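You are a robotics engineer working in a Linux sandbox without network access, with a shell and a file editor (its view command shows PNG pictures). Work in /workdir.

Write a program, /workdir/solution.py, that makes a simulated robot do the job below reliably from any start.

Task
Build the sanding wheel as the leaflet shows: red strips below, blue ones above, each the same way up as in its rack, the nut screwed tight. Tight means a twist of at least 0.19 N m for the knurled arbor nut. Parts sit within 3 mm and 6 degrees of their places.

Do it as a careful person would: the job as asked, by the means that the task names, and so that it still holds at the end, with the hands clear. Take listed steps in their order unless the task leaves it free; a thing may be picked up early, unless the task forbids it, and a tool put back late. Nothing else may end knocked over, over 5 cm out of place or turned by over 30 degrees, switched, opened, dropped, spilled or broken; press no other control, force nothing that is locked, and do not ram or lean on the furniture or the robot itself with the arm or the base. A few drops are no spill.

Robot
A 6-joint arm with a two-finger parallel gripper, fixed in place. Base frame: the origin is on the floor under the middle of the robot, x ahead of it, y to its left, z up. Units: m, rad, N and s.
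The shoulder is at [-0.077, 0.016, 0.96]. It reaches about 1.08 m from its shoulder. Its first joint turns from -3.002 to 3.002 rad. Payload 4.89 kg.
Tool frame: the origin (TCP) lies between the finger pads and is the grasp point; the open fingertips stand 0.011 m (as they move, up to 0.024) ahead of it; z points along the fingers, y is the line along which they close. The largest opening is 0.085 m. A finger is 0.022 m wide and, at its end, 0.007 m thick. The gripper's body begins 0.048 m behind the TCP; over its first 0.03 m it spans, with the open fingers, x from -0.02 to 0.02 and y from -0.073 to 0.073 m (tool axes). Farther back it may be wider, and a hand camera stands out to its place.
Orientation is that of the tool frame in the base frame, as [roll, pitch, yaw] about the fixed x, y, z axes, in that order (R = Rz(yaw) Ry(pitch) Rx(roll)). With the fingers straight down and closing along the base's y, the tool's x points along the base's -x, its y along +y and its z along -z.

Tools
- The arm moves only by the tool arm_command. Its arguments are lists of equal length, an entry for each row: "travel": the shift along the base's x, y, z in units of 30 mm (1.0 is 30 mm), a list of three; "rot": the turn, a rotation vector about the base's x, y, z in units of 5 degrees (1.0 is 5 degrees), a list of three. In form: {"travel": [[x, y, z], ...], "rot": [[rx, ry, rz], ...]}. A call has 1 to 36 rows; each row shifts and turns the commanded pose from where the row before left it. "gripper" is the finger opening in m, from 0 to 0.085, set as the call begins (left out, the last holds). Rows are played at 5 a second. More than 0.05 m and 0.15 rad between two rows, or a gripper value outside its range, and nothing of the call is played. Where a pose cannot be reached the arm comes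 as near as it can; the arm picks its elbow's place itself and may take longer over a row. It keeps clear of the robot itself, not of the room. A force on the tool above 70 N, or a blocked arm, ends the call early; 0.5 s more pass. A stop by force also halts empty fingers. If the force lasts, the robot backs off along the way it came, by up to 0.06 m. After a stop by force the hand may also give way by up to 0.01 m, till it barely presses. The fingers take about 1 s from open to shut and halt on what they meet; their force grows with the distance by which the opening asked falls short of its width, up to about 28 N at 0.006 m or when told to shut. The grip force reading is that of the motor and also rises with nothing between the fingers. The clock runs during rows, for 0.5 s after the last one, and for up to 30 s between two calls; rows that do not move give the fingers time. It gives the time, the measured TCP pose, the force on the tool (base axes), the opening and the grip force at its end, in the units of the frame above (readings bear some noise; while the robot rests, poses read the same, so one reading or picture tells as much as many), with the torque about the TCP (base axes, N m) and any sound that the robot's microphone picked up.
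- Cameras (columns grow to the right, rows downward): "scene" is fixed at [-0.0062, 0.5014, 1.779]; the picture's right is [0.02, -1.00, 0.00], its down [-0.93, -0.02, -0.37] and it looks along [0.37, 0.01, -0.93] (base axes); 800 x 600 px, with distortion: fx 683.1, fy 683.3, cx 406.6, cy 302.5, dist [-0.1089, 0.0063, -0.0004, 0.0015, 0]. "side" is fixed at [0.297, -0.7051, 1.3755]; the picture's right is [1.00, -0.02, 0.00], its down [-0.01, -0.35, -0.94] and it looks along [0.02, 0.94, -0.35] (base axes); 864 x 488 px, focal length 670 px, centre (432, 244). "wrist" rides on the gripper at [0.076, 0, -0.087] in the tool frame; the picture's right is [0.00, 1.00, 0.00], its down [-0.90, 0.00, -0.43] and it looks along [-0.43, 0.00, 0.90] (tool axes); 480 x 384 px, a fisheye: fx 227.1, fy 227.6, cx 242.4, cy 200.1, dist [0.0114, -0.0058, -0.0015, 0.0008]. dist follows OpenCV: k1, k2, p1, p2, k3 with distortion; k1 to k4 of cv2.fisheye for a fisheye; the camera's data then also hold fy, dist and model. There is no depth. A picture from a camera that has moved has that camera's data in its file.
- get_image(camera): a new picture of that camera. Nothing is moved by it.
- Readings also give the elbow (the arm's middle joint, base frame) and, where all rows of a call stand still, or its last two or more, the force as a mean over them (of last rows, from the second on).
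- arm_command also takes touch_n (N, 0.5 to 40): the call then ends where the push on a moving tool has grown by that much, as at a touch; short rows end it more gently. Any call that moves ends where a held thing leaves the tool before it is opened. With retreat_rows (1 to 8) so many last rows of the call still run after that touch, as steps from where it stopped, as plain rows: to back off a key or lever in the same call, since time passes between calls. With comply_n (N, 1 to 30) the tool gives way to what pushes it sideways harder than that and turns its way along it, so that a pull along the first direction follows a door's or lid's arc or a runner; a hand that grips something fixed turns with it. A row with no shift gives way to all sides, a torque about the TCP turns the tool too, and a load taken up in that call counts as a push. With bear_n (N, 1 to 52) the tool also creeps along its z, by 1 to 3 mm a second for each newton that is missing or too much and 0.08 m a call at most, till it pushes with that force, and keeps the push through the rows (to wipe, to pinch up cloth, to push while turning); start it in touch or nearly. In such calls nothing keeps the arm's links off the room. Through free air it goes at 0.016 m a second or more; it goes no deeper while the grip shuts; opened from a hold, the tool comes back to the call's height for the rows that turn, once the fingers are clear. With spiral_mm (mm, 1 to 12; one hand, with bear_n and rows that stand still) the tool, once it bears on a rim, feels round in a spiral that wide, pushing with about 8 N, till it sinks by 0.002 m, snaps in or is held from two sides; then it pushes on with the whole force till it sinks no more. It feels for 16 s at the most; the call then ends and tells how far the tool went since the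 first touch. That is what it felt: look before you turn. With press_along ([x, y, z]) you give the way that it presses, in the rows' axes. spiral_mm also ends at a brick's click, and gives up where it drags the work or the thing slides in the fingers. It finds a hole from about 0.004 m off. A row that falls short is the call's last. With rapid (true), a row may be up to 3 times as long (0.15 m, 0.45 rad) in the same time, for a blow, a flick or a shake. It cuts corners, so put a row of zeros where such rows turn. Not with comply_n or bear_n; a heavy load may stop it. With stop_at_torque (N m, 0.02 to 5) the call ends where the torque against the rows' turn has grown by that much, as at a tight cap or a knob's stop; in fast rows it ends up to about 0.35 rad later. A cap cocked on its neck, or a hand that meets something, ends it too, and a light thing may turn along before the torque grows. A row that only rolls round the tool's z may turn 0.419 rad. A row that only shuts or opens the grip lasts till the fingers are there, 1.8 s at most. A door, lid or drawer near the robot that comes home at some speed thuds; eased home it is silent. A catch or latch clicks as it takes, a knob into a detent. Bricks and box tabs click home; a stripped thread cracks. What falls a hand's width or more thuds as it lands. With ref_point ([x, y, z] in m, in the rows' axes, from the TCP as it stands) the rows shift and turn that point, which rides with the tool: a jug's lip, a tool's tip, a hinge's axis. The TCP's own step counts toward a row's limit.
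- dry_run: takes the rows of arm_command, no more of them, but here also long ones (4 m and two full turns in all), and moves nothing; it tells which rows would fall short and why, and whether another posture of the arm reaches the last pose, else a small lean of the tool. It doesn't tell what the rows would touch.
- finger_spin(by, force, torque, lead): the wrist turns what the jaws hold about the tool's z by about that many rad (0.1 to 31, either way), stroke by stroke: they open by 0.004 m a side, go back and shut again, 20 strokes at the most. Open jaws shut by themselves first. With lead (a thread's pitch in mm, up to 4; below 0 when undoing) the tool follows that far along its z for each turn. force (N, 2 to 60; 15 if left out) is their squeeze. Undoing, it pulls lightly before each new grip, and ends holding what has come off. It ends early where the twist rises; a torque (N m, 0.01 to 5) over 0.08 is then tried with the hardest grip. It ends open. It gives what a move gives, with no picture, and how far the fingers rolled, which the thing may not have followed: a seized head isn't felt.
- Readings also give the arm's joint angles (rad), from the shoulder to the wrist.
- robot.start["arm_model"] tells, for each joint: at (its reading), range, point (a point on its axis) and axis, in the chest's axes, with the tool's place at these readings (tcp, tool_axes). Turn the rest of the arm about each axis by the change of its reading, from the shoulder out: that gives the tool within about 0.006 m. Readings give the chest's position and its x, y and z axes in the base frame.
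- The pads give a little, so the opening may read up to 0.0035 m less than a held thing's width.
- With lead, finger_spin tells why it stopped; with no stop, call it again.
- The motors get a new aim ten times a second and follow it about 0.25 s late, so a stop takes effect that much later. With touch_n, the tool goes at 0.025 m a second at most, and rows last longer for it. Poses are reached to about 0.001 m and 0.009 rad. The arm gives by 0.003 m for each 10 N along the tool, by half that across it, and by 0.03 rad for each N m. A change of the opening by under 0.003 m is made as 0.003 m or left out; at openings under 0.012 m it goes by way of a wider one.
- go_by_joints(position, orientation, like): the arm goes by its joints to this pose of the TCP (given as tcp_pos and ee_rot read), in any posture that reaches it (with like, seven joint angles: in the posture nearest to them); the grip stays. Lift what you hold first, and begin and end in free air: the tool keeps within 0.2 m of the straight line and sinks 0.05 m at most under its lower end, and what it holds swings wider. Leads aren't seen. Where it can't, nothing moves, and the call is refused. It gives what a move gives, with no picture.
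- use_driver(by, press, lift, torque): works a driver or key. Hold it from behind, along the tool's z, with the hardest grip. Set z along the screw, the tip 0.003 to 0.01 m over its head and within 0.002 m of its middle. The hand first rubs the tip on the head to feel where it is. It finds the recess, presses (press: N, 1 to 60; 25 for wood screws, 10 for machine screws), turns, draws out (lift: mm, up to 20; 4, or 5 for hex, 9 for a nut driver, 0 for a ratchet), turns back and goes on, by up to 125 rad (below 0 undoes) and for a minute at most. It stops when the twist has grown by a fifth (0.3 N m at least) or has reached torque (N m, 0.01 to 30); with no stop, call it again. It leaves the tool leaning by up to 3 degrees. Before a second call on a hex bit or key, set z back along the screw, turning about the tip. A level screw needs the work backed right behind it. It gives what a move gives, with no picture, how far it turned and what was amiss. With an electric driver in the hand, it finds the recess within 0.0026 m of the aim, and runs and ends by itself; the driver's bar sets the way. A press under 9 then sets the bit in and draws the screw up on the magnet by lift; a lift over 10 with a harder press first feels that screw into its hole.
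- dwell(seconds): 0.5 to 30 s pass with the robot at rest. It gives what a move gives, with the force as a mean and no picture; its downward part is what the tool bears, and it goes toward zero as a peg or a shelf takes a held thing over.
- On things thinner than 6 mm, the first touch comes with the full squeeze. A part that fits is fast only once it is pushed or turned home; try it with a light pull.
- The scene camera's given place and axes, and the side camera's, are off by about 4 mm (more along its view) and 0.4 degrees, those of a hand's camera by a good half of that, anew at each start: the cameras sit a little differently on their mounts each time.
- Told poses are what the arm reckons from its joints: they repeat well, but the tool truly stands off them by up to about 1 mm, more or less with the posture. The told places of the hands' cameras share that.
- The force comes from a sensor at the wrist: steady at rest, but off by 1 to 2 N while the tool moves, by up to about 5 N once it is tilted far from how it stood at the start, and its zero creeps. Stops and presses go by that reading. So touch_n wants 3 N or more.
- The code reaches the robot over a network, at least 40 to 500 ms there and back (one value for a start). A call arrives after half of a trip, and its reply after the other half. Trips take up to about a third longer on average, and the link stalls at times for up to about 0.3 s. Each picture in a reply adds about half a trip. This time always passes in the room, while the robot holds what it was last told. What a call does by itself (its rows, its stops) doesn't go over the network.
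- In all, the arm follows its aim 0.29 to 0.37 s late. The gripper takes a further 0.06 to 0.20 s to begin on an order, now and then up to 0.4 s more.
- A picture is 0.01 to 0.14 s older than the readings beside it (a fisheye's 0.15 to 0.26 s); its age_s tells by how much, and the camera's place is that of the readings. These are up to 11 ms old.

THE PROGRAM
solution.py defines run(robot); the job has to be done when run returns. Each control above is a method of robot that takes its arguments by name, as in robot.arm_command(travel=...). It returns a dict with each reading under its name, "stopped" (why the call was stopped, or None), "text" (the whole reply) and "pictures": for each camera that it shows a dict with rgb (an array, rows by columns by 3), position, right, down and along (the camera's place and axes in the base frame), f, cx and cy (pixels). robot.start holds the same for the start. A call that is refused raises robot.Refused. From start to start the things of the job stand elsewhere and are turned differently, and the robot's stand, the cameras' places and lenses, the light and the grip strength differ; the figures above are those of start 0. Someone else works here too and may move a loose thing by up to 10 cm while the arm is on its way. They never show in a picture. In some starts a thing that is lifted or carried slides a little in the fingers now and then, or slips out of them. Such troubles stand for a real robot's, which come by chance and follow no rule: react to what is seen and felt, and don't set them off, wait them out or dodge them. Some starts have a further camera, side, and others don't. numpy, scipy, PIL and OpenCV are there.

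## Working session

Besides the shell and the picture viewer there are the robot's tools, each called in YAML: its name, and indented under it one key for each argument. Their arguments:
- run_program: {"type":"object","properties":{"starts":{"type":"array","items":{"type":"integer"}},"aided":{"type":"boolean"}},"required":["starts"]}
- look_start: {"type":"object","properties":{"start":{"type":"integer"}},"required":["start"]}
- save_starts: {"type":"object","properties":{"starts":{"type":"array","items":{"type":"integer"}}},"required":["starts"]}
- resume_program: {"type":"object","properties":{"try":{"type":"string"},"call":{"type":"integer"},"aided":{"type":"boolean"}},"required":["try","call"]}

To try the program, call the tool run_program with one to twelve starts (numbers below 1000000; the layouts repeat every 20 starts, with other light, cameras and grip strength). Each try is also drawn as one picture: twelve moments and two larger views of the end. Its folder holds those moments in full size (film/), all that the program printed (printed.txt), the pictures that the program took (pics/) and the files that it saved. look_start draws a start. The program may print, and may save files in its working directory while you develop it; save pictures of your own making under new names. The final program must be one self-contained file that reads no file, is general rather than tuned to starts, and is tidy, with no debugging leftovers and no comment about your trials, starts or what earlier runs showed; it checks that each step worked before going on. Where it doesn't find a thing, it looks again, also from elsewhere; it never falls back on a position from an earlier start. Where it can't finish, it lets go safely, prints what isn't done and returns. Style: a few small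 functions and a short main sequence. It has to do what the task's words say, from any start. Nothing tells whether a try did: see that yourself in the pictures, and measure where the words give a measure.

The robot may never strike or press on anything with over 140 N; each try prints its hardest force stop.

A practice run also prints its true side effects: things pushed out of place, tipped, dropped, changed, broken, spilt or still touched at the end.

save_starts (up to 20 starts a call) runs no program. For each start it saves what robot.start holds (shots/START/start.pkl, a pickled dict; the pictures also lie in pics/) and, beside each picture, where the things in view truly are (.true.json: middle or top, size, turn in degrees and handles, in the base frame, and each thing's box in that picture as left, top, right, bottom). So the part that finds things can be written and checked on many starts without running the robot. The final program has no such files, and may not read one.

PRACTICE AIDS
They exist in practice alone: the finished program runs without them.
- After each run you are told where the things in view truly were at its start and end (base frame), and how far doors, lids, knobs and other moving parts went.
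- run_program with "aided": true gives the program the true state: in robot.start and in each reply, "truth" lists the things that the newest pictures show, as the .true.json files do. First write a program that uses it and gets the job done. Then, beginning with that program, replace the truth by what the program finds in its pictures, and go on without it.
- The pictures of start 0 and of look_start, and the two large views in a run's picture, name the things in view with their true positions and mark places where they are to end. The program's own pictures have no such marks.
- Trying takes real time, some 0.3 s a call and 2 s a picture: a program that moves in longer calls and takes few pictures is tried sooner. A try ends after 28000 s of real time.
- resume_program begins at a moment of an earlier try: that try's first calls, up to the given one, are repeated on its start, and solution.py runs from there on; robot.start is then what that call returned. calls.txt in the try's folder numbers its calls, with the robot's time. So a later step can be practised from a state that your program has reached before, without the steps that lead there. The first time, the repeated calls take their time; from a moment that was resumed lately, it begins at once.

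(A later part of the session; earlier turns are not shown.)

```bash
cd /workdir && cat src/a_core.py src/b_arm.py
```

```text
"""Builds the sanding wheel: disc, hub, six red strips, disc, hub, six blue strips, disc, nut.

Poses are 4 x 4 matrices in the base frame. A part's frame lies in its top face, z up.
"""
import collections
import contextlib
import functools
import itertools
from dataclasses import dataclass

import cv2
import numpy as np
from scipy import ndimage
from scipy.spatial.transform import Rotation

MM, DEG = 1e-3, np.pi / 180

# Sizes of the kit.
TABLE = 0.740
COLLAR, HEX_TOP, STUD_TOP = 0.8103, 0.902, 0.927
RADIUS = {"disc": 28 * MM, "hub": 28 * MM, "nut": 17.5 * MM}
HEIGHT = {"disc": 8 * MM, "hub": 36 * MM, "nut": 18.5 * MM, "red": 34.5 * MM, "blue": 34.5 * MM}
REVERSIBLE = ("disc", "hub")
NUT_HEAD = 12.5 * MM  # its knurled part, with a white mark on top and a boss below
POCKET = (17.55 * MM, 22.3 * MM)
STRIP_LENGTH = {"red": 50 * MM, "blue": 36 * MM}
STRIP_WIDTH, SPINE, SLOT = 8 * MM, 18 * MM, 17.9 * MM
RACK_FLOOR, RACK_PITCH = 0.746, 38 * MM
TABLE_FRONT = 0.20  # how far before the arbor the table ends
OTHER_JOBS = ((-2, -0.44, 0.26), (0.43, 2, 0.06), (0.64, 2, 0.26))  # from and to x beside the arbor, and how high
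TILT = {"disc": 35, "hub": 35, "nut": 0, "red": 0, "blue": 0}  # degrees; keeps the palm off the stud
PAD_PLACE = {0: 0, 12: 3.5 * MM, 24: -5 * MM, 35: -7.7 * MM}  # where a ring lies across the pads at each tilt
SLACK = 13 * MM  # how much wider than a part the fingers open
SEATED = {"disc": 3 * MM, "hub": 3 * MM, "red": 3 * MM, "blue": 3 * MM, "nut": 12 * MM}  # the nut: on its thread
PITCH, TIGHT = 1.25, 0.32  # mm and N m
GLARE = 190  # where the table looks brighter than this, a lamp is mirrored in it
LEAFLET_WIDTH, LEAFLET_LENGTH, LEAFLET_SLOPE = 0.42, 0.30, 60 * DEG


class Trouble(Exception):
    """A step did not work."""


@dataclass(eq=False)
class Thing:
    kind: str
    pose: np.ndarray

    @property
    def middle(self):
        return (self.pose @ middle_of(self.kind))[:3, 3]

    @property
    def upright(self):
        return self.pose[2, 2] > np.cos(5 * DEG)


# ---------------------------------------------------------------- geometry

def pose(position=(0, 0, 0), turn=(0, 0, 0)):
    T = np.eye(4)
    T[:3, :3] = Rotation.from_rotvec(turn).as_matrix()
    T[:3, 3] = position
    return T


def flat(x, y, z, yaw=0.0):
    return pose((x, y, z), (0, 0, yaw))


def downward(position, heading, tilt=0.0):
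    """Tool pose with the camera's side toward heading; tilt leans the hand away from there."""
    return flat(*position, heading) @ pose(turn=(np.pi, 0, 0)) @ pose(turn=(0, tilt, 0))


def raised(T, rise):
    return pose((0, 0, rise)) @ T


def at_height(T, z):
    return raised(T, z - T[2, 3])


def at_point(T, point):
    return pose(point - T[:3, 3]) @ T


def inv(T):
    return np.linalg.inv(T)


def apply(T, points):
    return np.asarray(points) @ T[:3, :3].T + T[:3, 3]


def yaw_of(T):
    return np.arctan2(T[1, 0], T[0, 0])


def turn_between(A, B):
    return Rotation.from_matrix(B[:3, :3] @ A[:3, :3].T).as_rotvec()


def wrap(angle, period=2 * np.pi):
    return (angle + period / 2) % period - period / 2


def unit(angle):
    return np.array([np.cos(angle), np.sin(angle), 0.0])


def apart(A, B):
    return np.hypot(*(A[:2, 3] - B[:2, 3]))


# ---------------------------------------------------------------- pictures

def camera_pose(data):
    u, _, vt = np.linalg.svd(np.column_stack([data["right"], data["down"], data["along"]]))
    T = pose(data["position"])
    T[:3, :3] = u @ vt
    return T


class Picture:
    def __init__(self, data, correction=np.eye(4)):
        self.data = data
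        self.rgb = data["rgb"].astype(np.float32)
        self.camera = camera_pose(data) @ correction
        self.layers = {}

    def project(self, points, camera=None):
        x, y, z = np.moveaxis(apply(inv(self.camera if camera is None else camera), points), -1, 0)
        data, k = self.data, self.data.get("dist", np.zeros(5))
        if data.get("model") == "fisheye":
            r = np.hypot(x, y) + 1e-12
            t = np.arctan2(r, z)
            s = t * np.polyval([k[3], k[2], k[1], k[0], 1], t * t) / r
            a, b, seen = x * s, y * s, t < 60 * DEG
        else:
            x, y = x / np.maximum(z, MM), y / np.maximum(z, MM)
            r2 = x * x + y * y
            s = np.polyval([k[4], k[1], k[0], 1], r2)
            a = x * s + 2 * k[2] * x * y + k[3] * (r2 + 2 * x * x)
            b = y * s + k[2] * (r2 + 2 * y * y) + 2 * k[3] * x * y
            seen = r2 < 1.2
        pixels = np.stack([data["f"] * a + data["cx"], data.get("fy", data["f"]) * b + data["cy"]], -1)
        return np.where(seen[..., None], pixels - 0.5, -1000.0)

    def rays(self):
        """The direction of sight of every second pixel of the wrist camera."""
        data, (height, width) = self.data, self.rgb.shape[:2]
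        lens = np.array([[data["f"], 0, data["cx"]], [0, data["fy"], data["cy"]], [0, 0, 1]])
        pixels = np.ascontiguousarray(np.mgrid[1.0:width:2, 1.0:height:2].T)
        rays = np.insert(cv2.fisheye.undistortPoints(pixels, lens, np.array(data["dist"])), 2, 1, axis=2)
        return rays / np.linalg.norm(rays, axis=2, keepdims=True) @ self.camera[:3, :3].T

    def layer(self, name):
        """The picture as a map of one quality, with channels last."""
        if name not in self.layers:
            r, g, b = np.moveaxis(self.rgb, -1, 0)
            value = {"rgb": lambda: self.rgb,
                     "linear": lambda: 400 * (self.rgb / 255) ** 2.2,
                     "log": lambda: 60 * np.log(self.rgb.mean(2) + 12),
                     "yellow": lambda: 250 * (g - b) / (g + b + 30),
                     "red": lambda: 250 * (r - g - np.maximum(g - b, 0)) / (r + g + 30),
                     "blue": lambda: 200 * (b - r) / (b + r + 30)}[name]()
            self.layers[name] = np.ascontiguousarray(np.atleast_3d(value), np.float32)
        return self.layers[name]

    def sample(self, name, pixels):
        u, v = np.moveaxis(pixels.astype(np.float32), -1, 0)
        return np.atleast_3d(cv2.remap(self.layer(name), u, v, cv2.INTER_CUBIC, borderValue=(np.nan,) * 3))


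# ---------------------------------------------------------------- outlines of the parts
# An outline is a list of (layer, edges); each row of edges is a point and the edge's direction.

def line(a, b, count):
    a, b = np.array(a, float) * MM, np.array(b, float) * MM
    t = 0.1 + 0.8 * (np.arange(count)[:, None] + 0.5) / count
    return np.hstack([a + t * (b - a), np.tile((b - a) / np.linalg.norm(b - a), (count, 1))])


def arc(radius, z, count, first=0.0, last=2 * np.pi):
    t = first + (np.arange(count) + 0.5) / count * (last - first)
    c, s = np.cos(t), np.sin(t)
    return np.column_stack([radius * MM * c, radius * MM * s, 0 * t + z * MM, -s, c, 0 * t])


def moved(T, edges):
    return np.hstack([apply(T, edges[:, :3]), edges[:, 3:] @ T[:3, :3].T])


def around(edges, count):
    return np.vstack([moved(flat(0, 0, 0, 2 * np.pi * k / count), edges) for k in range(count)])


def unhidden(edges, eye, radius, low, high):
    """The edges that an upright cylinder on the z axis (sizes in mm) does not hide from the eye."""
    rays = eye - edges[:, :3]
    z = np.linspace(low, high, 40)[:, None] * MM
    t = (z - edges[:, 2]) / rays[:, 2]
    inside = np.hypot(edges[:, 0] + t * rays[:, 0], edges[:, 1] + t * rays[:, 1]) < radius * MM
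    return edges[~(inside & (t > 0)).any(0)]


def facing(edges, eye):
    """How far the eye stands outside the upright wall under each edge (anticlockwise edges)."""
    return ((eye - edges[:, :3])[:, :2] * edges[:, [4, 3]] * [1, -1]).sum(1)


def arbor_outline(eye):
    """The arbor's frame lies on the table, x along the lugs of its block."""
    collar, top = (COLLAR - TABLE) / MM, (HEX_TOP - TABLE) / MM
    block, rim = around(line((31.8, -31.8, 42), (31.8, 31.8, 42), 14), 4), arc(22.8, collar, 48)
    lugs = around(np.vstack([line((53.7, -11.8, 7), (53.7, 11.8, 7), 6), line((53.7, 11.8, 7), (32, 11.8, 7), 6),
                             line((32, -11.8, 7), (53.7, -11.8, 7), 6)]), 2)
    low = np.vstack([block[facing(block, eye) < 5 * MM], unhidden(lugs, eye, 35, 8, 42)])
    low = np.vstack([unhidden(low, eye, 24.5, 43, collar), rim[facing(rim, eye) < 8 * MM]])
    low = unhidden(unhidden(low, eye, 11, collar, top), eye, 7.5, top, 187)
    if np.hypot(*eye[:2]) < 30 * MM:
        return [("rgb", low)]
    foot = around(line((8, -4.6, collar), (8, 4.6, collar), 4), 6)
    front = facing(foot, eye)[::4] > 0
    corners = around(line((8, 4.6, collar), (8, 4.6, top), 16), 6)[np.repeat(front != np.roll(front, -1), 16)]
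    tip = arc(4, (STUD_TOP - TABLE) / MM, 16)
    return [("rgb", np.vstack([low, foot[facing(foot, eye) > 10 * MM], corners, tip]))]


def disc_outline(eye):
    top, bottom = arc(27.9, 0, 60), arc(27.9, -8, 60)
    return [("rgb", np.vstack([top[facing(top, eye) < 10 * MM], bottom[facing(top, eye) > 50 * MM], arc(9.5, 0, 30)]))]


def nut_outline(eye):
    top = arc(17.4, 0, 48)
    return [("log", np.vstack([top[facing(top, eye) < 10 * MM], arc(5.15, 0, 20)]))]


def silhouette(kind):
    def outline(eye):
        top, bottom = arc(RADIUS[kind] / MM, 0, 48), arc(RADIUS[kind] / MM, -HEIGHT[kind] / MM, 48)
        return [("log", np.vstack([top[facing(top, eye) < 0], bottom[facing(top, eye) > 0]]))]
    return outline


def pocket_edges():
    a, b = POCKET[0] / MM, POCKET[1] / MM
    return np.vstack([line((a, -5.3, 0), (a, -2.5, 0), 2), line((a, 2.5, 0), (a, 5.3, 0), 2),
                      line((a, 5.3, 0), (b, 5.3, 0), 3), line((b, -5.3, 0), (a, -5.3, 0), 3),
                      line((b, 5.3, 0), (b, 2.6, 0), 2), line((b, -2.6, 0), (b, -5.3, 0), 2),
                      line((b, 2.6, 0), (27.8, 2.6, 0), 3), line((27.8, -2.6, 0), (b, -2.6, 0), 3)])


def hub_outline(eye):
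    """The face that is turned to the eye; the hub's x axis runs through a slot and a flat of its bore."""
    face = tumbled("hub", np.eye(4), np.pi * (eye[2] < -HEIGHT["hub"] / 2))
    rim = moved(face, around(arc(27.85, 0, 10, 0.16, np.pi / 3 - 0.16), 6))
    inner = moved(face, around(np.vstack([pocket_edges(), line((9.1, -4.5, 0), (9.1, 4.5, 0), 4)]), 6))
    return [("log", np.vstack([rim[face[2, 2] * facing(rim, eye) < 5 * MM], inner]))]


def strip_outline(colour, layer):
    """A strip's frame lies on top of the end of its head, x toward the flap."""
    face = np.vstack([line((0, -4, -34), (0, 4, -34), 10)] + [line((0, y, -34), (0, y, 0), 10) for y in (-4, 4)])
    spine = np.vstack([line((18, -1.5, 0), (18, 1.5, 0), 8)] + [line((11, y, 0), (18, y, 0), 3) for y in (-4, 4)])
    return lambda eye: [(layer, face), (colour, spine)]


OUTLINE = {"disc": disc_outline, "hub": hub_outline, "nut": nut_outline,
           "red": strip_outline("red", "red"), "blue": strip_outline("blue", "blue")}


# ---------------------------------------------------------------- fitting outlines to pictures

def find_edges(picture, layer, edges, reach):
    """For each edge: the nearest strong step across it in the picture, its normal and a weight."""
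    pixels = picture.project(edges[:, :3])
    along = picture.project(edges[:, :3] + edges[:, 3:] * 0.1 * MM) - pixels
    along /= np.linalg.norm(along, axis=1, keepdims=True) + 1e-9
    normal = along[:, ::-1] * [-1, 1]
    s = np.arange(-reach - 1, reach + 1.01, 0.25)
    across = pixels[:, None] + s[:, None] * normal[:, None]
    profile = sum(picture.sample(layer, across + k * along[:, None]) for k in (-0.7, 0, 0.7)) / 3
    step, s = np.nan_to_num(np.linalg.norm(profile[:, 4:] - profile[:, :-4], axis=2)), s[2:-2]
    before, here, after = step[:, :-4], step[:, 2:-2], step[:, 4:]
    peak = (here >= step[:, 1:-3]) & (here >= step[:, 3:-1]) & (here > before) & (here > after)
    best = np.argmax(peak * here * np.exp(-0.5 * (s[2:-2] / reach) ** 2), axis=1)
    a, b, c, peak = (v[np.arange(len(best)), best] for v in (before, here, after, peak))
    shift = s[best + 2] + 0.25 * np.clip((a - c) / np.minimum(a - 2 * b + c, -1e-6), -2, 2)
    return pixels + shift[:, None] * normal, normal, peak * np.clip((b - 2) / 16, 0, 1)


def fit(pictures, outline, T, spread, reaches=(5, 3, 2, 1.5), camera_spread=(0,) * 6):
    """Moves the pose T till the outline lies on the pictures' edges.

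    spread: how far T may be off, along (mm) and about (degrees) its axes; camera_spread likewise
    for the camera. Returns the pose, the share of the outline that was seen, and the camera's shift.
    """
    scale = np.r_[spread, camera_spread] * np.tile([MM] * 3 + [DEG] * 3, 2)
    free, x = np.flatnonzero(scale), np.zeros(12)
    cameras = [picture.camera for picture in pictures]

    def poses(x):
        v = x * scale
        return T @ pose(v[:3], v[3:6]), pose(v[6:9], v[9:])

    def misses(x):
        part, shift = poses(x)
        return np.concatenate([((p.project(apply(part, e[:, :3]), c @ shift) - found) * normal).sum(1)
                               for p, c, e, found, normal, _ in marks])

    for reach in reaches:
        (part, shift), marks = poses(x), []
        for picture, camera in zip(pictures, cameras):
            picture.camera = camera @ shift
            for layer, edges in outline(apply(inv(part), picture.camera[:3, 3])):
                if len(edges):
                    marks.append((picture, camera, edges) + find_edges(picture, layer, moved(part, edges), reach))
        strength = np.concatenate([mark[-1] for mark in marks])
        slope = np.column_stack([(misses(x + 1e-3 * np.eye(12)[i]) - misses(x)) / 1e-3 for i in free])
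        slope[np.abs(slope).max(1) > 1e4] = 0
        miss = misses(x)
        for _ in range(8):
            weight = strength / (1 + (miss / (reach / 4)) ** 2) / 0.6 ** 2
            change = -np.linalg.solve(slope.T * weight @ slope + np.eye(len(free)), slope.T * weight @ miss + x[free])
            x[free] += change
            miss = miss + slope @ change
    part, shift = poses(x)
    return part, float(np.mean((strength > 0.2) & (np.abs(miss) < 0.7))), shift


def best_of(pictures, outline, guesses, spread, reaches=(4, 2.5, 1.5)):
    fits = [fit(pictures, outline, T, spread, reaches)[:2] for T in guesses]
    return max(fits, key=lambda result: result[1], default=(None, 0.0))


# ---------------------------------------------------------------- the arm

def fingertip(width):
    """How far the fingertips stand ahead of the TCP at this opening."""
    return 0.011 + 0.935 * (np.sqrt(0.0571 ** 2 - (width / 2 - 0.0049) ** 2) - 0.043)


def base_and_roll(T):
    """The angles of the arm's first and last joints at this tool pose."""
    x, y, _ = T[:3, 3] - 0.242 * T[:3, 2] - (0.06, 0, 0)
    base = np.arctan2(y, x) - np.arcsin(min(1, 0.134 / np.hypot(x, y)))
    link = np.cross(unit(base + np.pi / 2), T[:3, 2])
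    return base, np.arctan2(np.cross(link, T[:3, 0]) @ T[:3, 2], link @ T[:3, 0])


def sweep(start, end):
    """Poses from start to end, turning the way round that the last joint allows."""
    rough = np.subtract(*np.subtract(base_and_roll(end), base_and_roll(start)))
    spin = rough + wrap(yaw_of(end) - yaw_of(start) - rough)
    lean = turn_between(inv(end) @ flat(0, 0, 0, spin) @ start, np.eye(4))
    offset = end[:3, 3] - start[:3, 3]
    count = int(max(np.linalg.norm(offset) / 0.04, np.hypot(spin, np.linalg.norm(lean)) / 0.13) + 1)
    poses = [flat(0, 0, 0, s * spin) @ start @ pose(turn=s * lean) for s in np.linspace(0, 1, count + 1)]
    for k, T in enumerate(poses):
        T[:3, 3] = start[:3, 3] + offset * k / count
    return poses


def rows_along(poses):
    return np.array([np.r_[B[:3, 3] - A[:3, 3], turn_between(A, B)] for A, B in zip(poses, poses[1:])])


def as_arguments(rows):
    return {"travel": (rows[:, :3] / 0.03).tolist(), "rot": (rows[:, 3:] / (5 * DEG)).tolist()}


class Arm:
    STEP = np.repeat([MM, DEG / 2], 3)  # the arm takes its aim in these steps

    def __init__(self, robot):
        self.robot, self.reply = robot, robot.start
        tool = pose(self.reply["tcp_pos"])
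        tool[:3, :3] = Rotation.from_matrix(np.transpose(self.reply["arm_model"]["tool_axes"])).as_matrix()
        self.mount = inv(tool) @ camera_pose(self.reply["pictures"]["wrist"])
        self.correction = np.eye(4)
        self.bias = np.zeros(3)  # how far from where they are seen the slots are felt to be
        self.held = None  # a thing with its pose in the tool frame

    @property
    def tool(self):
        T = pose(self.reply["tcp_pos"])
        T[:3, :3] = Rotation.from_euler("xyz", self.reply["ee_rot"]).as_matrix()
        return T

    @property
    def carried(self):
        return self.tool @ self.held.pose

    @property
    def width(self):
        return self.reply["width"]

    def look(self, camera="wrist"):
        reply = self.robot.get_image(camera=camera)
        data = reply["pictures"][camera]
        picture = Picture(data, self.correction if camera == "wrist" else np.eye(4))
        picture.tool, picture.opening = camera_pose(data) @ inv(self.mount), self.width
        keep(self, picture, reply)  #dbg
        return picture

    def play(self, rows, rest=2, **options):
        """Plays rows of (shift, turn); tells whether they ran to their end."""
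        rows = np.vstack([np.reshape(rows, (-1, 6)), np.zeros((rest, 6))])
        for first in range(0, len(rows), 36):
            self.reply = self.robot.arm_command(**as_arguments(rows[first:first + 36]), **options)
            trace(self)  #dbg
            if self.held and self.width < span(self.held.kind, self.held.pose) - 0.005:
                kind, self.held = self.held.kind, None
                raise Trouble(f"the {kind} part is not in the fingers")
            if self.held and "thud" in str(self.reply.get("heard")):
                raise Trouble("something has fallen")
            if self.reply["stopped"] or "out of reach" in self.reply["text"]:
                return False
        return True

    def reaches(self, poses):
        rows = rows_along([poses[round(k)] for k in np.linspace(0, len(poses) - 1, min(len(poses), 37))])
        return "every row is in reach" in self.robot.dry_run(**as_arguments(rows))["text"]

    def move(self, change, step=0.03, **options):
        """Shifts and turns by whole steps, along a straight line."""
        change = np.round(change / self.STEP) * self.STEP
        count = int(max(np.linalg.norm(change[:3]) / step, np.linalg.norm(change[3:]) / 0.13) + 0.999) or 1
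        return self.play([change / count] * count, **options)

    def go(self, target, **options):
        return self.move(rows_along([self.tool, target])[0], **options)

    def rise(self, height, **options):
        return self.move(np.r_[0, 0, height, 0, 0, 0], **options)

    def grip(self, width):
        self.play([], rest=3, gripper=width)
```

```bash
cd /workdir && cat src/e_bench.py && cat dev.py && cat t77.py && cat nt.sh && cat e2.py
```

```text
# ---------------------------------------------------------------- the work place

def wheel_places(arbor, racks):
    """Where the parts go, in the leaflet's order; the slots far from a rack are filled first, those at the back last."""
    places, z = [], COLLAR - TABLE
    for kind in ("disc", "hub", "red", "disc", "hub", "blue", "disc", "nut"):
        if kind in RADIUS:
            z += HEIGHT[kind]
            places.append(Thing(kind, arbor @ flat(0, 0, z)))
        else:
            slots = [arbor @ flat(0, 0, z - HEIGHT["hub"] + HEIGHT[kind], k * np.pi / 3) @ flat(SLOT, 0, 0) for k in range(6)]
            slots.sort(key=lambda T: ((inv(arbor) @ T)[1, 3] > 0.01, -apart(T, racks[kind][2])))
            places += [Thing(kind, T) for T in slots]
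    return places


class Bench:
    """What is known of the work place: what stands fast, what lies loose and what is on the wheel."""

    def __init__(self, arbor):
        self.arbor, self.places, self.built, self.loose = arbor, [], 0, []
        self.pictures, self.pictured, self.table, self.beyond = [], [], None, []
        self.doubt = None  # where a thing could not be taken
        self.sides = np.array([arbor[:3, :3] @ unit(-k * np.pi / 3) for k in range(4)])  # right, before and left of the wheel
        self.fixed = [block(arbor, -0.032, 0.032, -0.032, 0.032, TABLE + 0.042),
                      block(arbor, -0.054, 0.054, -0.012, 0.012, TABLE + 0.012),
                      post(arbor, 0.023, COLLAR), post(arbor, 0.0093, HEX_TOP + 0.004), post(arbor, 0.006, STUD_TOP)]

    def solids(self, without=None, built=None):
        things = self.places[:self.built if built is None else built] + self.loose
        return self.fixed + self.beyond + [solid_of(thing) for thing in things if thing is not without]

    def side_of(self, T):
        return np.argmax(self.sides @ (T[:3, 3] - self.arbor[:3, 3]))

    def over_support(self, points):
        """How far each point is from the nearest thing on which a part can lie."""
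        return gap(points, [TABLE_TOP] + self.fixed + [solid_of(t) for t in self.places[:self.built] + self.loose])

    def missing(self, kind):
        return sum(place.kind == kind for place in self.places[self.built:]) - sum(t.kind == kind for t in self.loose)

    def read_layout(self):
        """Takes the racks, the leaflet and the tray from the pictures; tells whether they were found."""
        racks = {colour: find_rack(self.pictures, self.arbor, colour) for colour in STRIP_LENGTH}
        leaflet = next((T for T in (find_leaflet(p, self.arbor) for p in self.pictures) if T is not None), None)
        if leaflet is None or not all(racks.values()):
            return False
        self.places = wheel_places(self.arbor, racks)
        for colour, strips in racks.items():
            self.loose += [Thing(colour, T) for T in strips]
            middle = strips[2] @ flat(STRIP_LENGTH[colour] / 2, RACK_PITCH / 2, 0)
            self.fixed.append(block(middle, -0.036, 0.036, -0.116, 0.116, TABLE + 0.015))
        half, top = LEAFLET_WIDTH / 2 + 0.003, TABLE + LEAFLET_LENGTH * np.sin(LEAFLET_SLOPE)
        face = np.array([0, -np.sin(LEAFLET_SLOPE), np.cos(LEAFLET_SLOPE), -0.003]) @ inv(leaflet)
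        back = (inv(self.arbor) @ leaflet)[1, 3] + 0.2
        self.beyond = [np.vstack([block(leaflet, -half, half, -0.003, 1, top), face]), block(self.arbor, -2, 2, back, 1, 2)]
        self.beyond += [block(self.arbor, *area, TABLE + 0.03) for area in find_tray(self.pictures[0], self.arbor)]
        self.beyond += [block(self.arbor, x0, x1, -TABLE_FRONT, 1, TABLE + height) for x0, x1, height in OTHER_JOBS]
        colours = [self.table_colour(picture) for picture in self.pictures]
        dimmest = min(colours, key=np.sum)
        self.table = dimmest / dimmest[1] * min(colours[0][1], GLARE)
        return True

    def table_colour(self, picture):
        return np.median(on_circles(picture, "rgb", self.arbor @ flat(0, -0.1, 0), [0.04, 0.06, 0.08]), axis=(0, 1))

    def in_sight(self, eye, point):
        solids = self.fixed + self.beyond + [solid_of(place, True) for place in self.places[:self.built]]
        return first_hit(eye, (point - eye)[None], solids)[0] > 1

    def find_fitted(self, pictures, place):
        """The pose of a part that is at this place of the wheel, right down or higher up, or None."""
        kind, views = place.kind, [self.view(picture, place.kind) for picture in pictures]
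        guesses = [raised(place.pose, z) for z in np.arange(0, STUD_TOP + HEIGHT[kind] - place.pose[2, 3], 0.005)]
        if kind in RADIUS:
            guesses = [T @ flat(0, 0, 0, yaw * DEG) for T in guesses for yaw in range(0, 60 if kind == "hub" else 1, 20)]
            T, seen = best_of(pictures, OUTLINE[kind], guesses, (1, 1, 4, 0, 0, 8 * (kind == "hub")))
            likeness = match(views, kind, [T], np.zeros(6), rounds=1)[1]
            seen = (seen + 0.2 * max(likeness, 0)) * (likeness > -0.15)
            note("on arbor", kind, seen, likeness, inv(place.pose) @ T)  #dbg
        else:
            T, seen, _ = match(views, kind, guesses[:7], (1, 1, 2, 0, 0, 2))
            note("in slot", seen, inv(place.pose) @ T)  #dbg
        return T if seen > 0.5 and T[2, 3] > place.pose[2, 3] - 0.008 and apart(T, place.pose) < 0.005 else None

    def is_gone(self, place):
        """Whether the pictures show that a strip is no longer in its slot."""
        views = [self.view(picture, place.kind, without=place) for picture in self.pictures]
        note("still in", match(views, place.kind, [place.pose], (1, 1, 1, 0, 0, 2), rounds=3)[1])  #dbg
        return match(views, place.kind, [place.pose], (1, 1, 1, 0, 0, 2), rounds=3)[1] < -0.45

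    def recount(self):
        """Makes the slots of the topmost hub that have lost their strips the next to be filled."""
        strips = itertools.takewhile(lambda place: place.kind not in RADIUS, self.places[:self.built][::-1])
        for place in list(filter(self.is_gone, strips)):
            self.places.remove(place)
            self.built -= 1
            self.places.insert(self.built, place)

    def read_rings(self):
        """Lists anew the discs, hubs and the nut that lie flat, each from the picture that shows it best."""
        self.loose, found = [thing for thing in self.loose if thing.kind not in RADIUS and thing.upright], []
        for picture in self.pictures:
            x = np.clip(apply(inv(self.arbor), picture.camera[:3, 3])[0], -0.2, 0.2)
            found += [(score, thing) for score, thing in find_rings(picture, self.arbor @ flat(x, 0, 0), 0.2, 0.3)
                      if self.in_sight(picture.camera[:3, 3], at_height(thing.pose, TABLE + 0.005)[:3, 3])]
        if self.doubt is not None and any(apart(thing.pose, self.doubt) < 0.008 for _, thing in found):
            found = [(score, thing) for score, thing in found if apart(thing.pose, self.doubt) > 0.05]
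        for score, thing in sorted(found, key=lambda entry: -entry[0]):
            if self.missing(thing.kind) and all(apart(thing.pose, ring.pose) > RADIUS[thing.kind] + RADIUS[ring.kind] - 0.008
                                                for ring in self.loose if ring.kind in RADIUS):
                self.loose.append(thing)
                note("ring", thing.kind, score, inv(self.arbor) @ thing.pose)  #dbg

    def view(self, picture, kind, without=None):
        """A picture with its evidence for such a part and how far the sight is free; not at all where the like of it is."""
        eye, rays = picture.camera[:3, 3], picture.rays()
        things = [thing for thing in self.places[:-1][:self.built] + self.loose if thing is not without]
        alike = [thing for thing in things if thing.kind == kind or {thing.kind, kind} == {"hub", "nut"}]
        free = first_hit(eye, rays, [TABLE_TOP] + self.fixed + [solid_of(t, True) for t in things if t not in alike])
        free *= free < first_hit(eye, rays, self.beyond + [solid_of(thing, True) for thing in alike])
        free *= apply(inv(self.arbor), eye + free[..., None] * rays)[..., 1] > -TABLE_FRONT
        hand = hand_points(round(picture.opening, 3))
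        for side in (-1, 1):
            pixels = picture.project(apply(picture.tool, hand[(side * hand[:, 1] > 0) & (hand[:, 2] > -0.045)]))
            cv2.fillConvexPoly(free, cv2.convexHull(np.int32(pixels[pixels[:, 0] > -999] / 2)), 0)
        free = ndimage.minimum_filter(free.repeat(2, 0).repeat(2, 1), 3)
        return picture, np.dstack([evidence(picture, kind, self.table), free])

    def clues(self, kind):
        """Points, on or near something that bears, where the pictures agree on what looks like such a part."""
        grid = np.mgrid[OTHER_JOBS[0][1]:OTHER_JOBS[1][0]:0.006, -TABLE_FRONT:0.3:0.006, 0.005:0.2:0.01].reshape(3, -1).T
        points = apply(self.arbor, grid)
        points, votes, voters = points[self.over_support(points) < 0.028], 0, 1
        for picture, maps in (self.view(picture, kind) for picture in self.pictures):
            blobs = ndimage.gaussian_filter(np.maximum(maps[..., 1], 0) * (maps[..., 2] > 0), RADIUS.get(kind, 0.012) / 0.004)
            blob, free = (ndimage.map_coordinates(m, picture.project(points).T[::-1], order=1) for m in (blobs, maps[..., 2]))
            seen = np.linalg.norm(points - picture.camera[:3, 3], axis=1) < free + 0.004
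            votes, voters = votes + blob * seen, voters + seen
        votes = votes / voters
        for _ in range(4):
            best = np.argmax(votes)
            note("clue", kind, votes[best], apply(inv(self.arbor), points[best]) / MM)  #dbg
            if votes[best] > 0.06:
                yield points[best]
            votes = votes * (np.linalg.norm(points - points[best], axis=1) > 0.045)

    def is_bare(self, T):
        """Whether the nearest picture showed nothing round T but the table and parts that are known."""
        picture = min(self.pictures, key=lambda picture: apart(picture.camera, T))
        eye, points = picture.camera[:3, 3], circles(T, np.arange(0.005, 0.052, 0.005))
        ratios = np.nan_to_num(picture.sample("rgb", picture.project(points))) / self.table_colour(picture)
        ratios[first_hit(eye, points - eye, grown(map(solid_of, self.pictured), 0.008)) < 1] = 1
        ratios = ndimage.uniform_filter(ratios, (2, 3, 1))
        return np.abs(ratios - 1).max() < 0.3 and np.ptp(ratios, axis=2).max() < 0.12

    def spare_spots(self, near):
        """Free spots on the table, away from the wheel; the roomiest and nearest first."""
        solids, found = self.solids(built=len(self.places)), []
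        for x, y in itertools.product(np.arange(-0.3, 0.31, 0.02), np.arange(-0.17, 0.07, 0.02)):
            T = self.arbor @ flat(x, y, 0, np.pi / 2)
            room = gap(T[None, :3, 3], solids)[0]
            if room > 0.04 and np.hypot(x, y) > 0.14 and np.hypot(*T[:2, 3]) > 0.43:
                found.append((min(room, 0.065) - 0.05 * apart(T, near), T))
        return (T for _, T in sorted(found, key=lambda entry: -entry[0]) if self.is_bare(T))


# ---- dev
import pickle, os, builtins, warnings; warnings.simplefilter("ignore")
_B=[]
_init=Bench.__init__
def _binit(self,*a): _init(self,*a); _B.append(self)
Bench.__init__=_binit
_F=open('notes.txt','w'); _N=[0,0.0]; _P=open('log.pkl','wb')
def _fmt(v):
    if isinstance(v,np.ndarray) and v.shape==(4,4):
        return '[%.1f %.1f %.1f | %.1f %.1f %.1f]'%(*(v[:3,3]/MM),*Rotation.from_matrix(v[:3,:3]).as_euler('xyz',degrees=True))
    if isinstance(v,np.ndarray): return str(np.round(v,2).tolist())
    if isinstance(v,(float,np.floating)): return '%.3f'%v
    return str(v)
def note(*a):
    s='%5.0f p%d '%(_N[1],_N[0])+' '.join(map(_fmt,a)); _F.write(s+'\n'); _F.flush()
    if a[0].isupper() and a[0]!='STEP': builtins.print(s)
def print(*a): note('say' if a[0].startswith('Looking') else 'SAY',a[0].replace('Looking again, because','')[:90])
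def keep(arm,picture,reply):
    _N[0]+=1; pickle.dump((_N[0],{k:v for k,v in picture.data.items() if k!='rgb'},cv2.imencode('.png',picture.data['rgb'])[1],picture.camera,picture.tool,arm.held and (arm.held.kind,arm.held.pose),reply.get('truth'),arm.width,_B and (_B[0].built,[(t.kind,t.pose) for t in _B[0].loose])),_P); _P.flush()
def trace(arm):
    r=arm.reply; _N[1]=r['t']
    extra=[k[:40]+':'+str(r[k])[:100] for k in r if k not in KNOWN and not k.startswith('stopped')]
    if r['stopped'] or extra: note('  reply',(r['stopped'] or '')[:90],extra,'F',r['ft_force'],'w',r['width'])
KNOWN={'stopped', 'text', 't', 'tcp_pos', 'ee_rot', 'ft_force', 'mean force', 'moment', 'width', 'finger_force', 'joint angles', 'elbow', "joints allow a turn about the tool's z of", 'chest position', 'chest axes', 'truth', 'pictures'}
exec(open('/workdir/lib.py').read())
import sys
run=sys.argv[1]; L=load(run); A=arbor_of(run); last=None
for n,p in L.items():
    s=[(round(wrap(t['yaw']*DEG-yaw_of(A))/DEG),t.get('tilt')) for t in p.truth or [] if sys.argv[2] in t['name'] and t['centre'][2]>0.82 and np.hypot(*(t['centre'][:2]-A[:2,3]))<0.05]
    h=[round(wrap(t['yaw']*DEG-yaw_of(A),np.pi/3)/DEG) for t in p.truth or [] if 'hub' in t['name'] and t['centre'][2]>0.82]
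    if (s,h)!=last: print(n,s,h)
    last=(s,h)
#!/bin/bash
# nt.sh RUN from_t to_t
awk -v a=$2 -v b=$3 '$1+0>=a && $1+0<=b' runs/$1/notes.txt | sed 's/stopped in row \([0-9]*\): the force on the tool changed.*\[\]/touch \1/; s/ | 0.0 0.0 / |/; s/^ *//' | grep -v " ring " | cut -c1-${4:-130}
exec(open('/workdir/ed.py').read())
def rp(f,a,b):
    s=open('src/'+f).read(); assert s.count(a)==1,(f,a,s.count(a)); open('src/'+f,'w').write(s.replace(a,b))
def sb(f,a,b,new):
    s=open('src/'+f).read(); i=s.index(a); j=len(s) if b is None else s.index(b,i); open('src/'+f,'w').write(s[:i]+new+s[j:])
```

```bash
cd /workdir && ls runs | tail -12; python3 t77.py 036_start130 short; python3 t77.py 036_start130 long | head -80
```

```text
035_start122
035_start123
035_start124
035_start125
035_start126
035_start127
036_start120
036_start121
036_start128
036_start129
036_start130
036_start131
1 [] []
18 [] [1]
23 [] [3]
25 [] [2]
26 [] [-1]
30 [] [2]
32 [] [0]
37 [] [-2]
42 [] [-1]
48 [] [-2]
61 [] [-1, -2]
62 [] [0, -2]
66 [(-180, 1)] [-3, -2]
67 [(-177, 1)] [-2, -2]
68 [(-175, 1)] [0, -2]
73 [(-120, 1), (-177, 1)] [0, -2]
78 [(-119, 1), (-178, 1), (-60, 1)] [1, -2]
79 [(-119, 1), (-178, 1), (-59, 1)] [1, -2]
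83 [(-120, 2), (-180, 1), (-60, 2), (2, 1)] [0, -2]
88 [(-120, 2), (-180, 2), (-59, 1), (1, 1), (121, 1)] [0, -2]
89 [(-120, 2), (-180, 2), (-59, 1), (1, 2), (121, 2)] [0, -2]
93 [(-120, 2), (-180, 2), (-60, 2), (0, 1), (120, 2)] [0, -2]
98 [(-118, 2), (-173, 0), (-59, 2), (1, 2), (121, 2)] [1, -2]
1 [] []
18 [] [1]
23 [(0, 0)] [3]
24 [(-3, 0)] [3]
25 [(-5, 0)] [2]
26 [(-3, 1)] [-1]
30 [(-61, 0), (2, 2)] [2]
31 [(-63, 0), (2, 2)] [2]
32 [(-65, 0), (1, 2)] [0]
33 [(-63, 1), (1, 2)] [0]
37 [(-120, 0), (-62, 2), (-2, 2)] [-2]
38 [(-122, 2), (-62, 2), (-2, 2)] [-2]
42 [(178, 1), (-121, 2), (-61, 2), (-1, 2)] [-1]
43 [(179, 2), (-121, 2), (-61, 2), (-1, 2)] [-1]
48 [(60, 1), (178, 2), (-122, 2), (-62, 2), (-2, 2)] [-2]
49 [(59, 2), (178, 2), (-122, 2), (-62, 2), (-2, 2)] [-2]
53 [(118, 1), (58, 2), (178, 2), (-122, 2), (-62, 2), (-2, 2)] [-2]
54 [(118, 2), (58, 2), (178, 2), (-122, 2), (-62, 2), (-2, 2)] [-2]
61 [(118, 2), (58, 2), (178, 2), (-122, 2), (-62, 2), (-2, 2)] [-1, -2]
62 [(118, 2), (58, 2), (178, 2), (-122, 2), (-62, 2), (-2, 2)] [0, -2]
66 [(118, 2), (58, 2), (178, 2), (-122, 2), (-62, 2), (-2, 2)] [-3, -2]
67 [(118, 2), (58, 2), (178, 2), (-122, 2), (-62, 2), (-2, 2)] [-2, -2]
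68 [(118, 2), (58, 2), (178, 2), (-122, 2), (-62, 2), (-2, 2)] [0, -2]
78 [(118, 2), (58, 2), (178, 2), (-122, 2), (-62, 2), (-2, 2)] [1, -2]
83 [(118, 2), (58, 2), (178, 2), (-122, 2), (-62, 2), (-2, 2)] [0, -2]
98 [(118, 2), (57, 2), (178, 2), (-122, 2), (-62, 2), (-2, 2)] [1, -2]
```

```bash
cd /workdir && grep -n "STEP" runs/036_start130/notes.txt | head -20; sed -n '/STEP 10 /,$p' runs/036_start130/notes.txt | sed 's/stopped in row \([0-9]*\): the force on the tool changed.*\[\]/touch \1/; s/ | 0.0 0.0 / |/; s/^ *//' | grep -v " ring " | cut -c1-150 | head -150
```

```text
8:   41 p10 STEP 0 disc
23:  111 p15 STEP 1 hub
31:  141 p19 STEP 2 red
45:  187 p26 STEP 3 red
59:  235 p33 STEP 4 red
71:  279 p38 STEP 5 red
83:  320 p43 STEP 6 red
100:  389 p49 STEP 7 red
110:  422 p54 STEP 8 disc
118:  449 p58 STEP 9 hub
130:  480 p62 STEP 10 blue
145:  529 p69 STEP 11 blue
157:  573 p74 STEP 12 blue
167:  613 p79 STEP 13 blue
179:  660 p84 STEP 14 blue
191:  720 p89 STEP 15 blue
203:  758 p94 STEP 16 disc
211:  785 p98 STEP 17 nut
480 p62 STEP 10 blue
485 p62 take blue [131.0 47.5 40.5 |90.5] [130.8 71.0 47.5 | -180.0 0.0 -89.5] 0.006
485 p63 refit blue 0.918 [-0.1 0.8 0.0 |0.0]
491 p64 held blue 0.864 [-0.2 -0.1 -0.1 | -0.0 0.0 -0.0]
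507 p65 held blue 0.773 [-0.0 -0.1 -7.9 | -0.0 0.0 -0.0]
507 p65 hub 0.804 [0.5 -0.0 0.0 |0.3]
508 p65 aim [0.7 -0.0 39.1 | 0.0 -0.1 0.2]
512 p65   reply touch 4 F [0.8, -0.3, 1.1] w 0.008
512 p65 lower blue [0.6 -0.1 27.0 | 0.0 -0.1 0.2]
519 p65   reply stopped in row 2: it sank and bears again, or is held from two sides; the commanded pose i ['the tool went since the first touch:[-0.0
519 p65 spiral [2.6 -0.6 -8.9 | 0.4 0.0 0.2]
521 p66 hub 0.672 [0.4 -0.3 0.0 |-2.9]
522 p67 hub 0.729 [0.4 0.0 0.0 |-2.2]
524 p68 hub 0.750 [0.2 -0.2 0.0 |-0.4]
529 p69 in slot 0.757 [-0.6 -0.7 -0.0 |4.7]
529 p69 STEP 11 blue
535 p69 take blue [135.3 -67.4 34.5 |75.0] [141.4 -44.7 41.5 | 180.0 0.0 -105.0] 0.012
535 p70 refit blue 0.909 [1.3 -1.0 0.0 |-0.1]
542 p71 held blue 0.977 [-0.5 -0.1 -0.2 |-0.0]
556 p72 held blue 0.977 [0.2 -0.0 -0.4 | -0.0 0.0 -0.0]
556 p72 hub 0.824 [0.5 0.2 0.0 |0.5]
558 p72 aim [2.2 -0.4 39.4 | -0.1 -0.1 -0.1]
560 p72   reply touch 7 F [-0.3, 0.3, 1.0] w 0.008
567 p72   reply stopped in row 2: it sank and bears again, or is held from two sides; the commanded pose i ['the tool went since the first touch:[-0.0
567 p72 spiral [3.1 -0.4 -0.6 | -0.2 0.2 0.0]
568 p73 hub 0.676 [0.0 -0.2 0.0 |0.1]
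573 p74 in slot 0.775 [0.2 1.4 -0.8 |-2.5]
573 p74 STEP 12 blue
581 p74 take blue [169.0 47.8 40.5 |90.5] [168.8 71.3 47.5 | -180.0 0.0 -89.5] 0.006
581 p75 refit blue 0.909 [0.4 0.5 0.0 |0.2]
588 p76 held blue 0.864 [0.7 -0.2 0.3 |0.0]
600 p77 held blue 0.932 [-0.1 0.0 0.6 |-0.0]
600 p77 hub 0.863 [0.1 -0.1 0.0 |0.1]
601 p77 aim [2.4 -0.0 38.6 | -0.2 0.0 0.1]
606 p77 lower blue [2.0 -0.2 -1.0 | -0.1 0.1 0.1]
608 p78 hub 0.765 [0.3 0.3 0.0 |0.9]
613 p79 in slot 0.771 [-0.5 1.6 0.9 |-0.4]
613 p79 STEP 13 blue
621 p79 take blue [207.0 48.2 40.5 |90.5] [206.8 71.7 47.5 | -180.0 0.0 -89.5] 0.006
621 p80 refit blue 0.921 [1.2 -0.2 0.0 |-0.0]
627 p81 held blue 0.864 [0.1 -0.1 -0.2 |-0.0]
638 p82 held blue 1.000 [0.1 -0.0 -0.1 | -0.0 0.0 0.0]
638 p82 hub 0.892 [0.1 0.4 0.0 |1.1]
639 p82 aim [2.8 -0.1 39.3 | 0.0 0.1 0.1]
641 p82   reply touch 7 F [0.0, 0.6, 1.0] w 0.008
654 p82   reply stopped in row 2: it sank and bears again, or is held from two sides; the commanded pose i ['the tool went since the first touch:[-0.0
654 p82 spiral [-0.3 -2.3 -0.9 | 0.1 -0.5 1.0]
656 p83 hub 0.709 [-0.3 -0.2 0.0 |0.1]
660 p84 in slot 0.772 [-0.5 1.3 1.3 |-2.6]
660 p84 STEP 14 blue
666 p84 take blue [245.0 48.5 40.5 |90.5] [244.8 72.0 47.5 | -180.0 0.0 -89.5] 0.006
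666 p85 refit blue 0.905 [1.9 -0.5 0.0 |-0.1]
672 p86 held blue 0.773 [0.6 0.0 -0.3 |0.0]
689 p87 held blue 0.955 [0.2 -0.1 -0.2 |0.0]
689 p87 hub 0.738 [-0.0 -1.1 0.0 |0.3]
690 p87 aim [1.6 -1.2 38.6 | -0.1 0.1 -0.0]
693 p87   reply touch 8 F [-1.0, 0.1, 0.5] w 0.008
713 p87   reply  ['the tool went since the first touch:[-0.0019, 0.0011, -0.0003]'] F [-0.7, -7.3, 7.2] w 0.008
713 p87 spiral [2.8 1.4 -0.7 | -0.4 0.9 -0.1]
714 p88 hub 0.716 [-0.3 -0.1 0.0 |0.8]
720 p89 in slot 0.779 [-0.3 1.5 1.0 |-1.3]
720 p89 STEP 15 blue
725 p89 take blue [283.0 48.8 40.5 |90.5] [282.8 72.3 47.5 | -180.0 0.0 -89.5] 0.006
725 p90 refit blue 0.920 [2.7 -0.9 0.0 |0.1]
731 p91 held blue 0.909 [-0.2 0.0 -0.2 | -0.0 0.0 -0.0]
740 p92 held blue 0.955 [0.2 -0.1 -0.4 |-0.0]
740 p92 hub 0.821 [-0.6 0.3 0.0 |0.8]
742 p92 aim [2.7 -0.5 38.2 | 0.1 0.1 0.1]
744 p92   reply touch 7 F [-0.5, -0.7, 0.3] w 0.008
751 p92   reply stopped in row 2: it sank and bears again, or is held from two sides; the commanded pose i ['the tool went since the first touch:[-0.0
751 p92 spiral [-0.2 -0.6 -1.0 | 0.1 0.2 0.1]
753 p93 hub 0.672 [-0.5 -0.7 0.0 |0.4]
758 p94 in slot 0.789 [-0.7 1.4 2.0 |-2.5]
758 p94 STEP 16 disc
764 p94 take disc [-259.3 -131.6 8.0 |-0.0] [-260.6 -126.8 23.6 | 180.0 -35.0 -74.8] 0.012
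764 p95 refit disc 1.000 [1.0 0.2 0.0 |0.0]
770 p96 held disc 0.878 [0.2 0.2 -1.0 |0.0]
772 p96 rooms [4, 4, 4, 4, 4, 4, 4, 4, 4, 4, 4, 4, 4, 4, 4, 4, 3, 3, 3, 3, 3, 3, -1000, -1000]
777 p97 held disc 0.967 [-0.0 0.1 -1.3 | -0.0 0.0 -0.0]
781 p97 lower disc [-0.2 -0.7 -1.8 | 0.1 0.1 -0.1]
785 p98 on arbor disc 1.190 0.948 [0.1 0.4 -1.0 |0.0]
785 p98 STEP 17 nut
790 p98 take nut [181.5 -155.1 18.5 |-0.0] [181.5 -155.1 25.9 | -180.0 0.0 -118.8] 0.012
790 p99 refit nut 0.900 [1.0 -1.0 0.0 |0.0]
796 p100 held nut 0.857 [0.0 -0.2 -0.2 |0.0]
798 p100 rooms [3, 3, 3, 3, 3, 3, 3, 3, 3, 3, 3, 3, 2, 2, 2, 2, 2, 2, 2, 2, 2, 2, 2, -1000]
803 p101 held nut 0.878 [0.0 0.1 -0.4 |0.0]
807 p101   reply touch 9 F [-1.9, -0.4, 1.1] w 0.035
807 p101 lower nut [-0.4 0.3 9.1 | 0.0 -0.2 -0.1]
810 p102 on arbor nut 1.069 0.944 [0.1 0.2 8.4 |0.0]
813 p103 on arbor nut 1.065 0.927 [0.0 0.3 8.4 |0.0]
816 p103 spin None 18.326 [-1.0 -0.9 11.3 | -179.9 0.1 111.8]
888 p104 on arbor nut 1.132 0.958 [-0.2 -0.1 4.6 |0.0]
891 p104 spin None 15.708 [-0.8 -1.0 9.5 | 179.8 0.4 112.2]
960 p105 on arbor nut 1.080 0.999 [-0.3 0.1 1.1 |0.0]
962 p105 spin the twist at the wrist rose to the torque asked for 3.473 [-1.1 -1.3 8.6 | 179.8 0.0 -107.8]
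1003 p106 on arbor nut 0.973 0.964 [-0.0 -0.1 0.2 |0.0]
1016 p109 still in -0.047
1016 p109 still in 0.442
1016 p109 still in 0.468
1016 p109 still in 0.171
1016 p109 still in 0.486
1016 p109 still in 0.501
1016 p109 still in 0.424
1016 p109 still in 0.489
1016 p109 still in 0.558
1016 p109 still in 0.509
1016 p109 still in 0.516
1016 p109 still in 0.470
1016 p109 SAY The wheel is built and the nut is tight.
```

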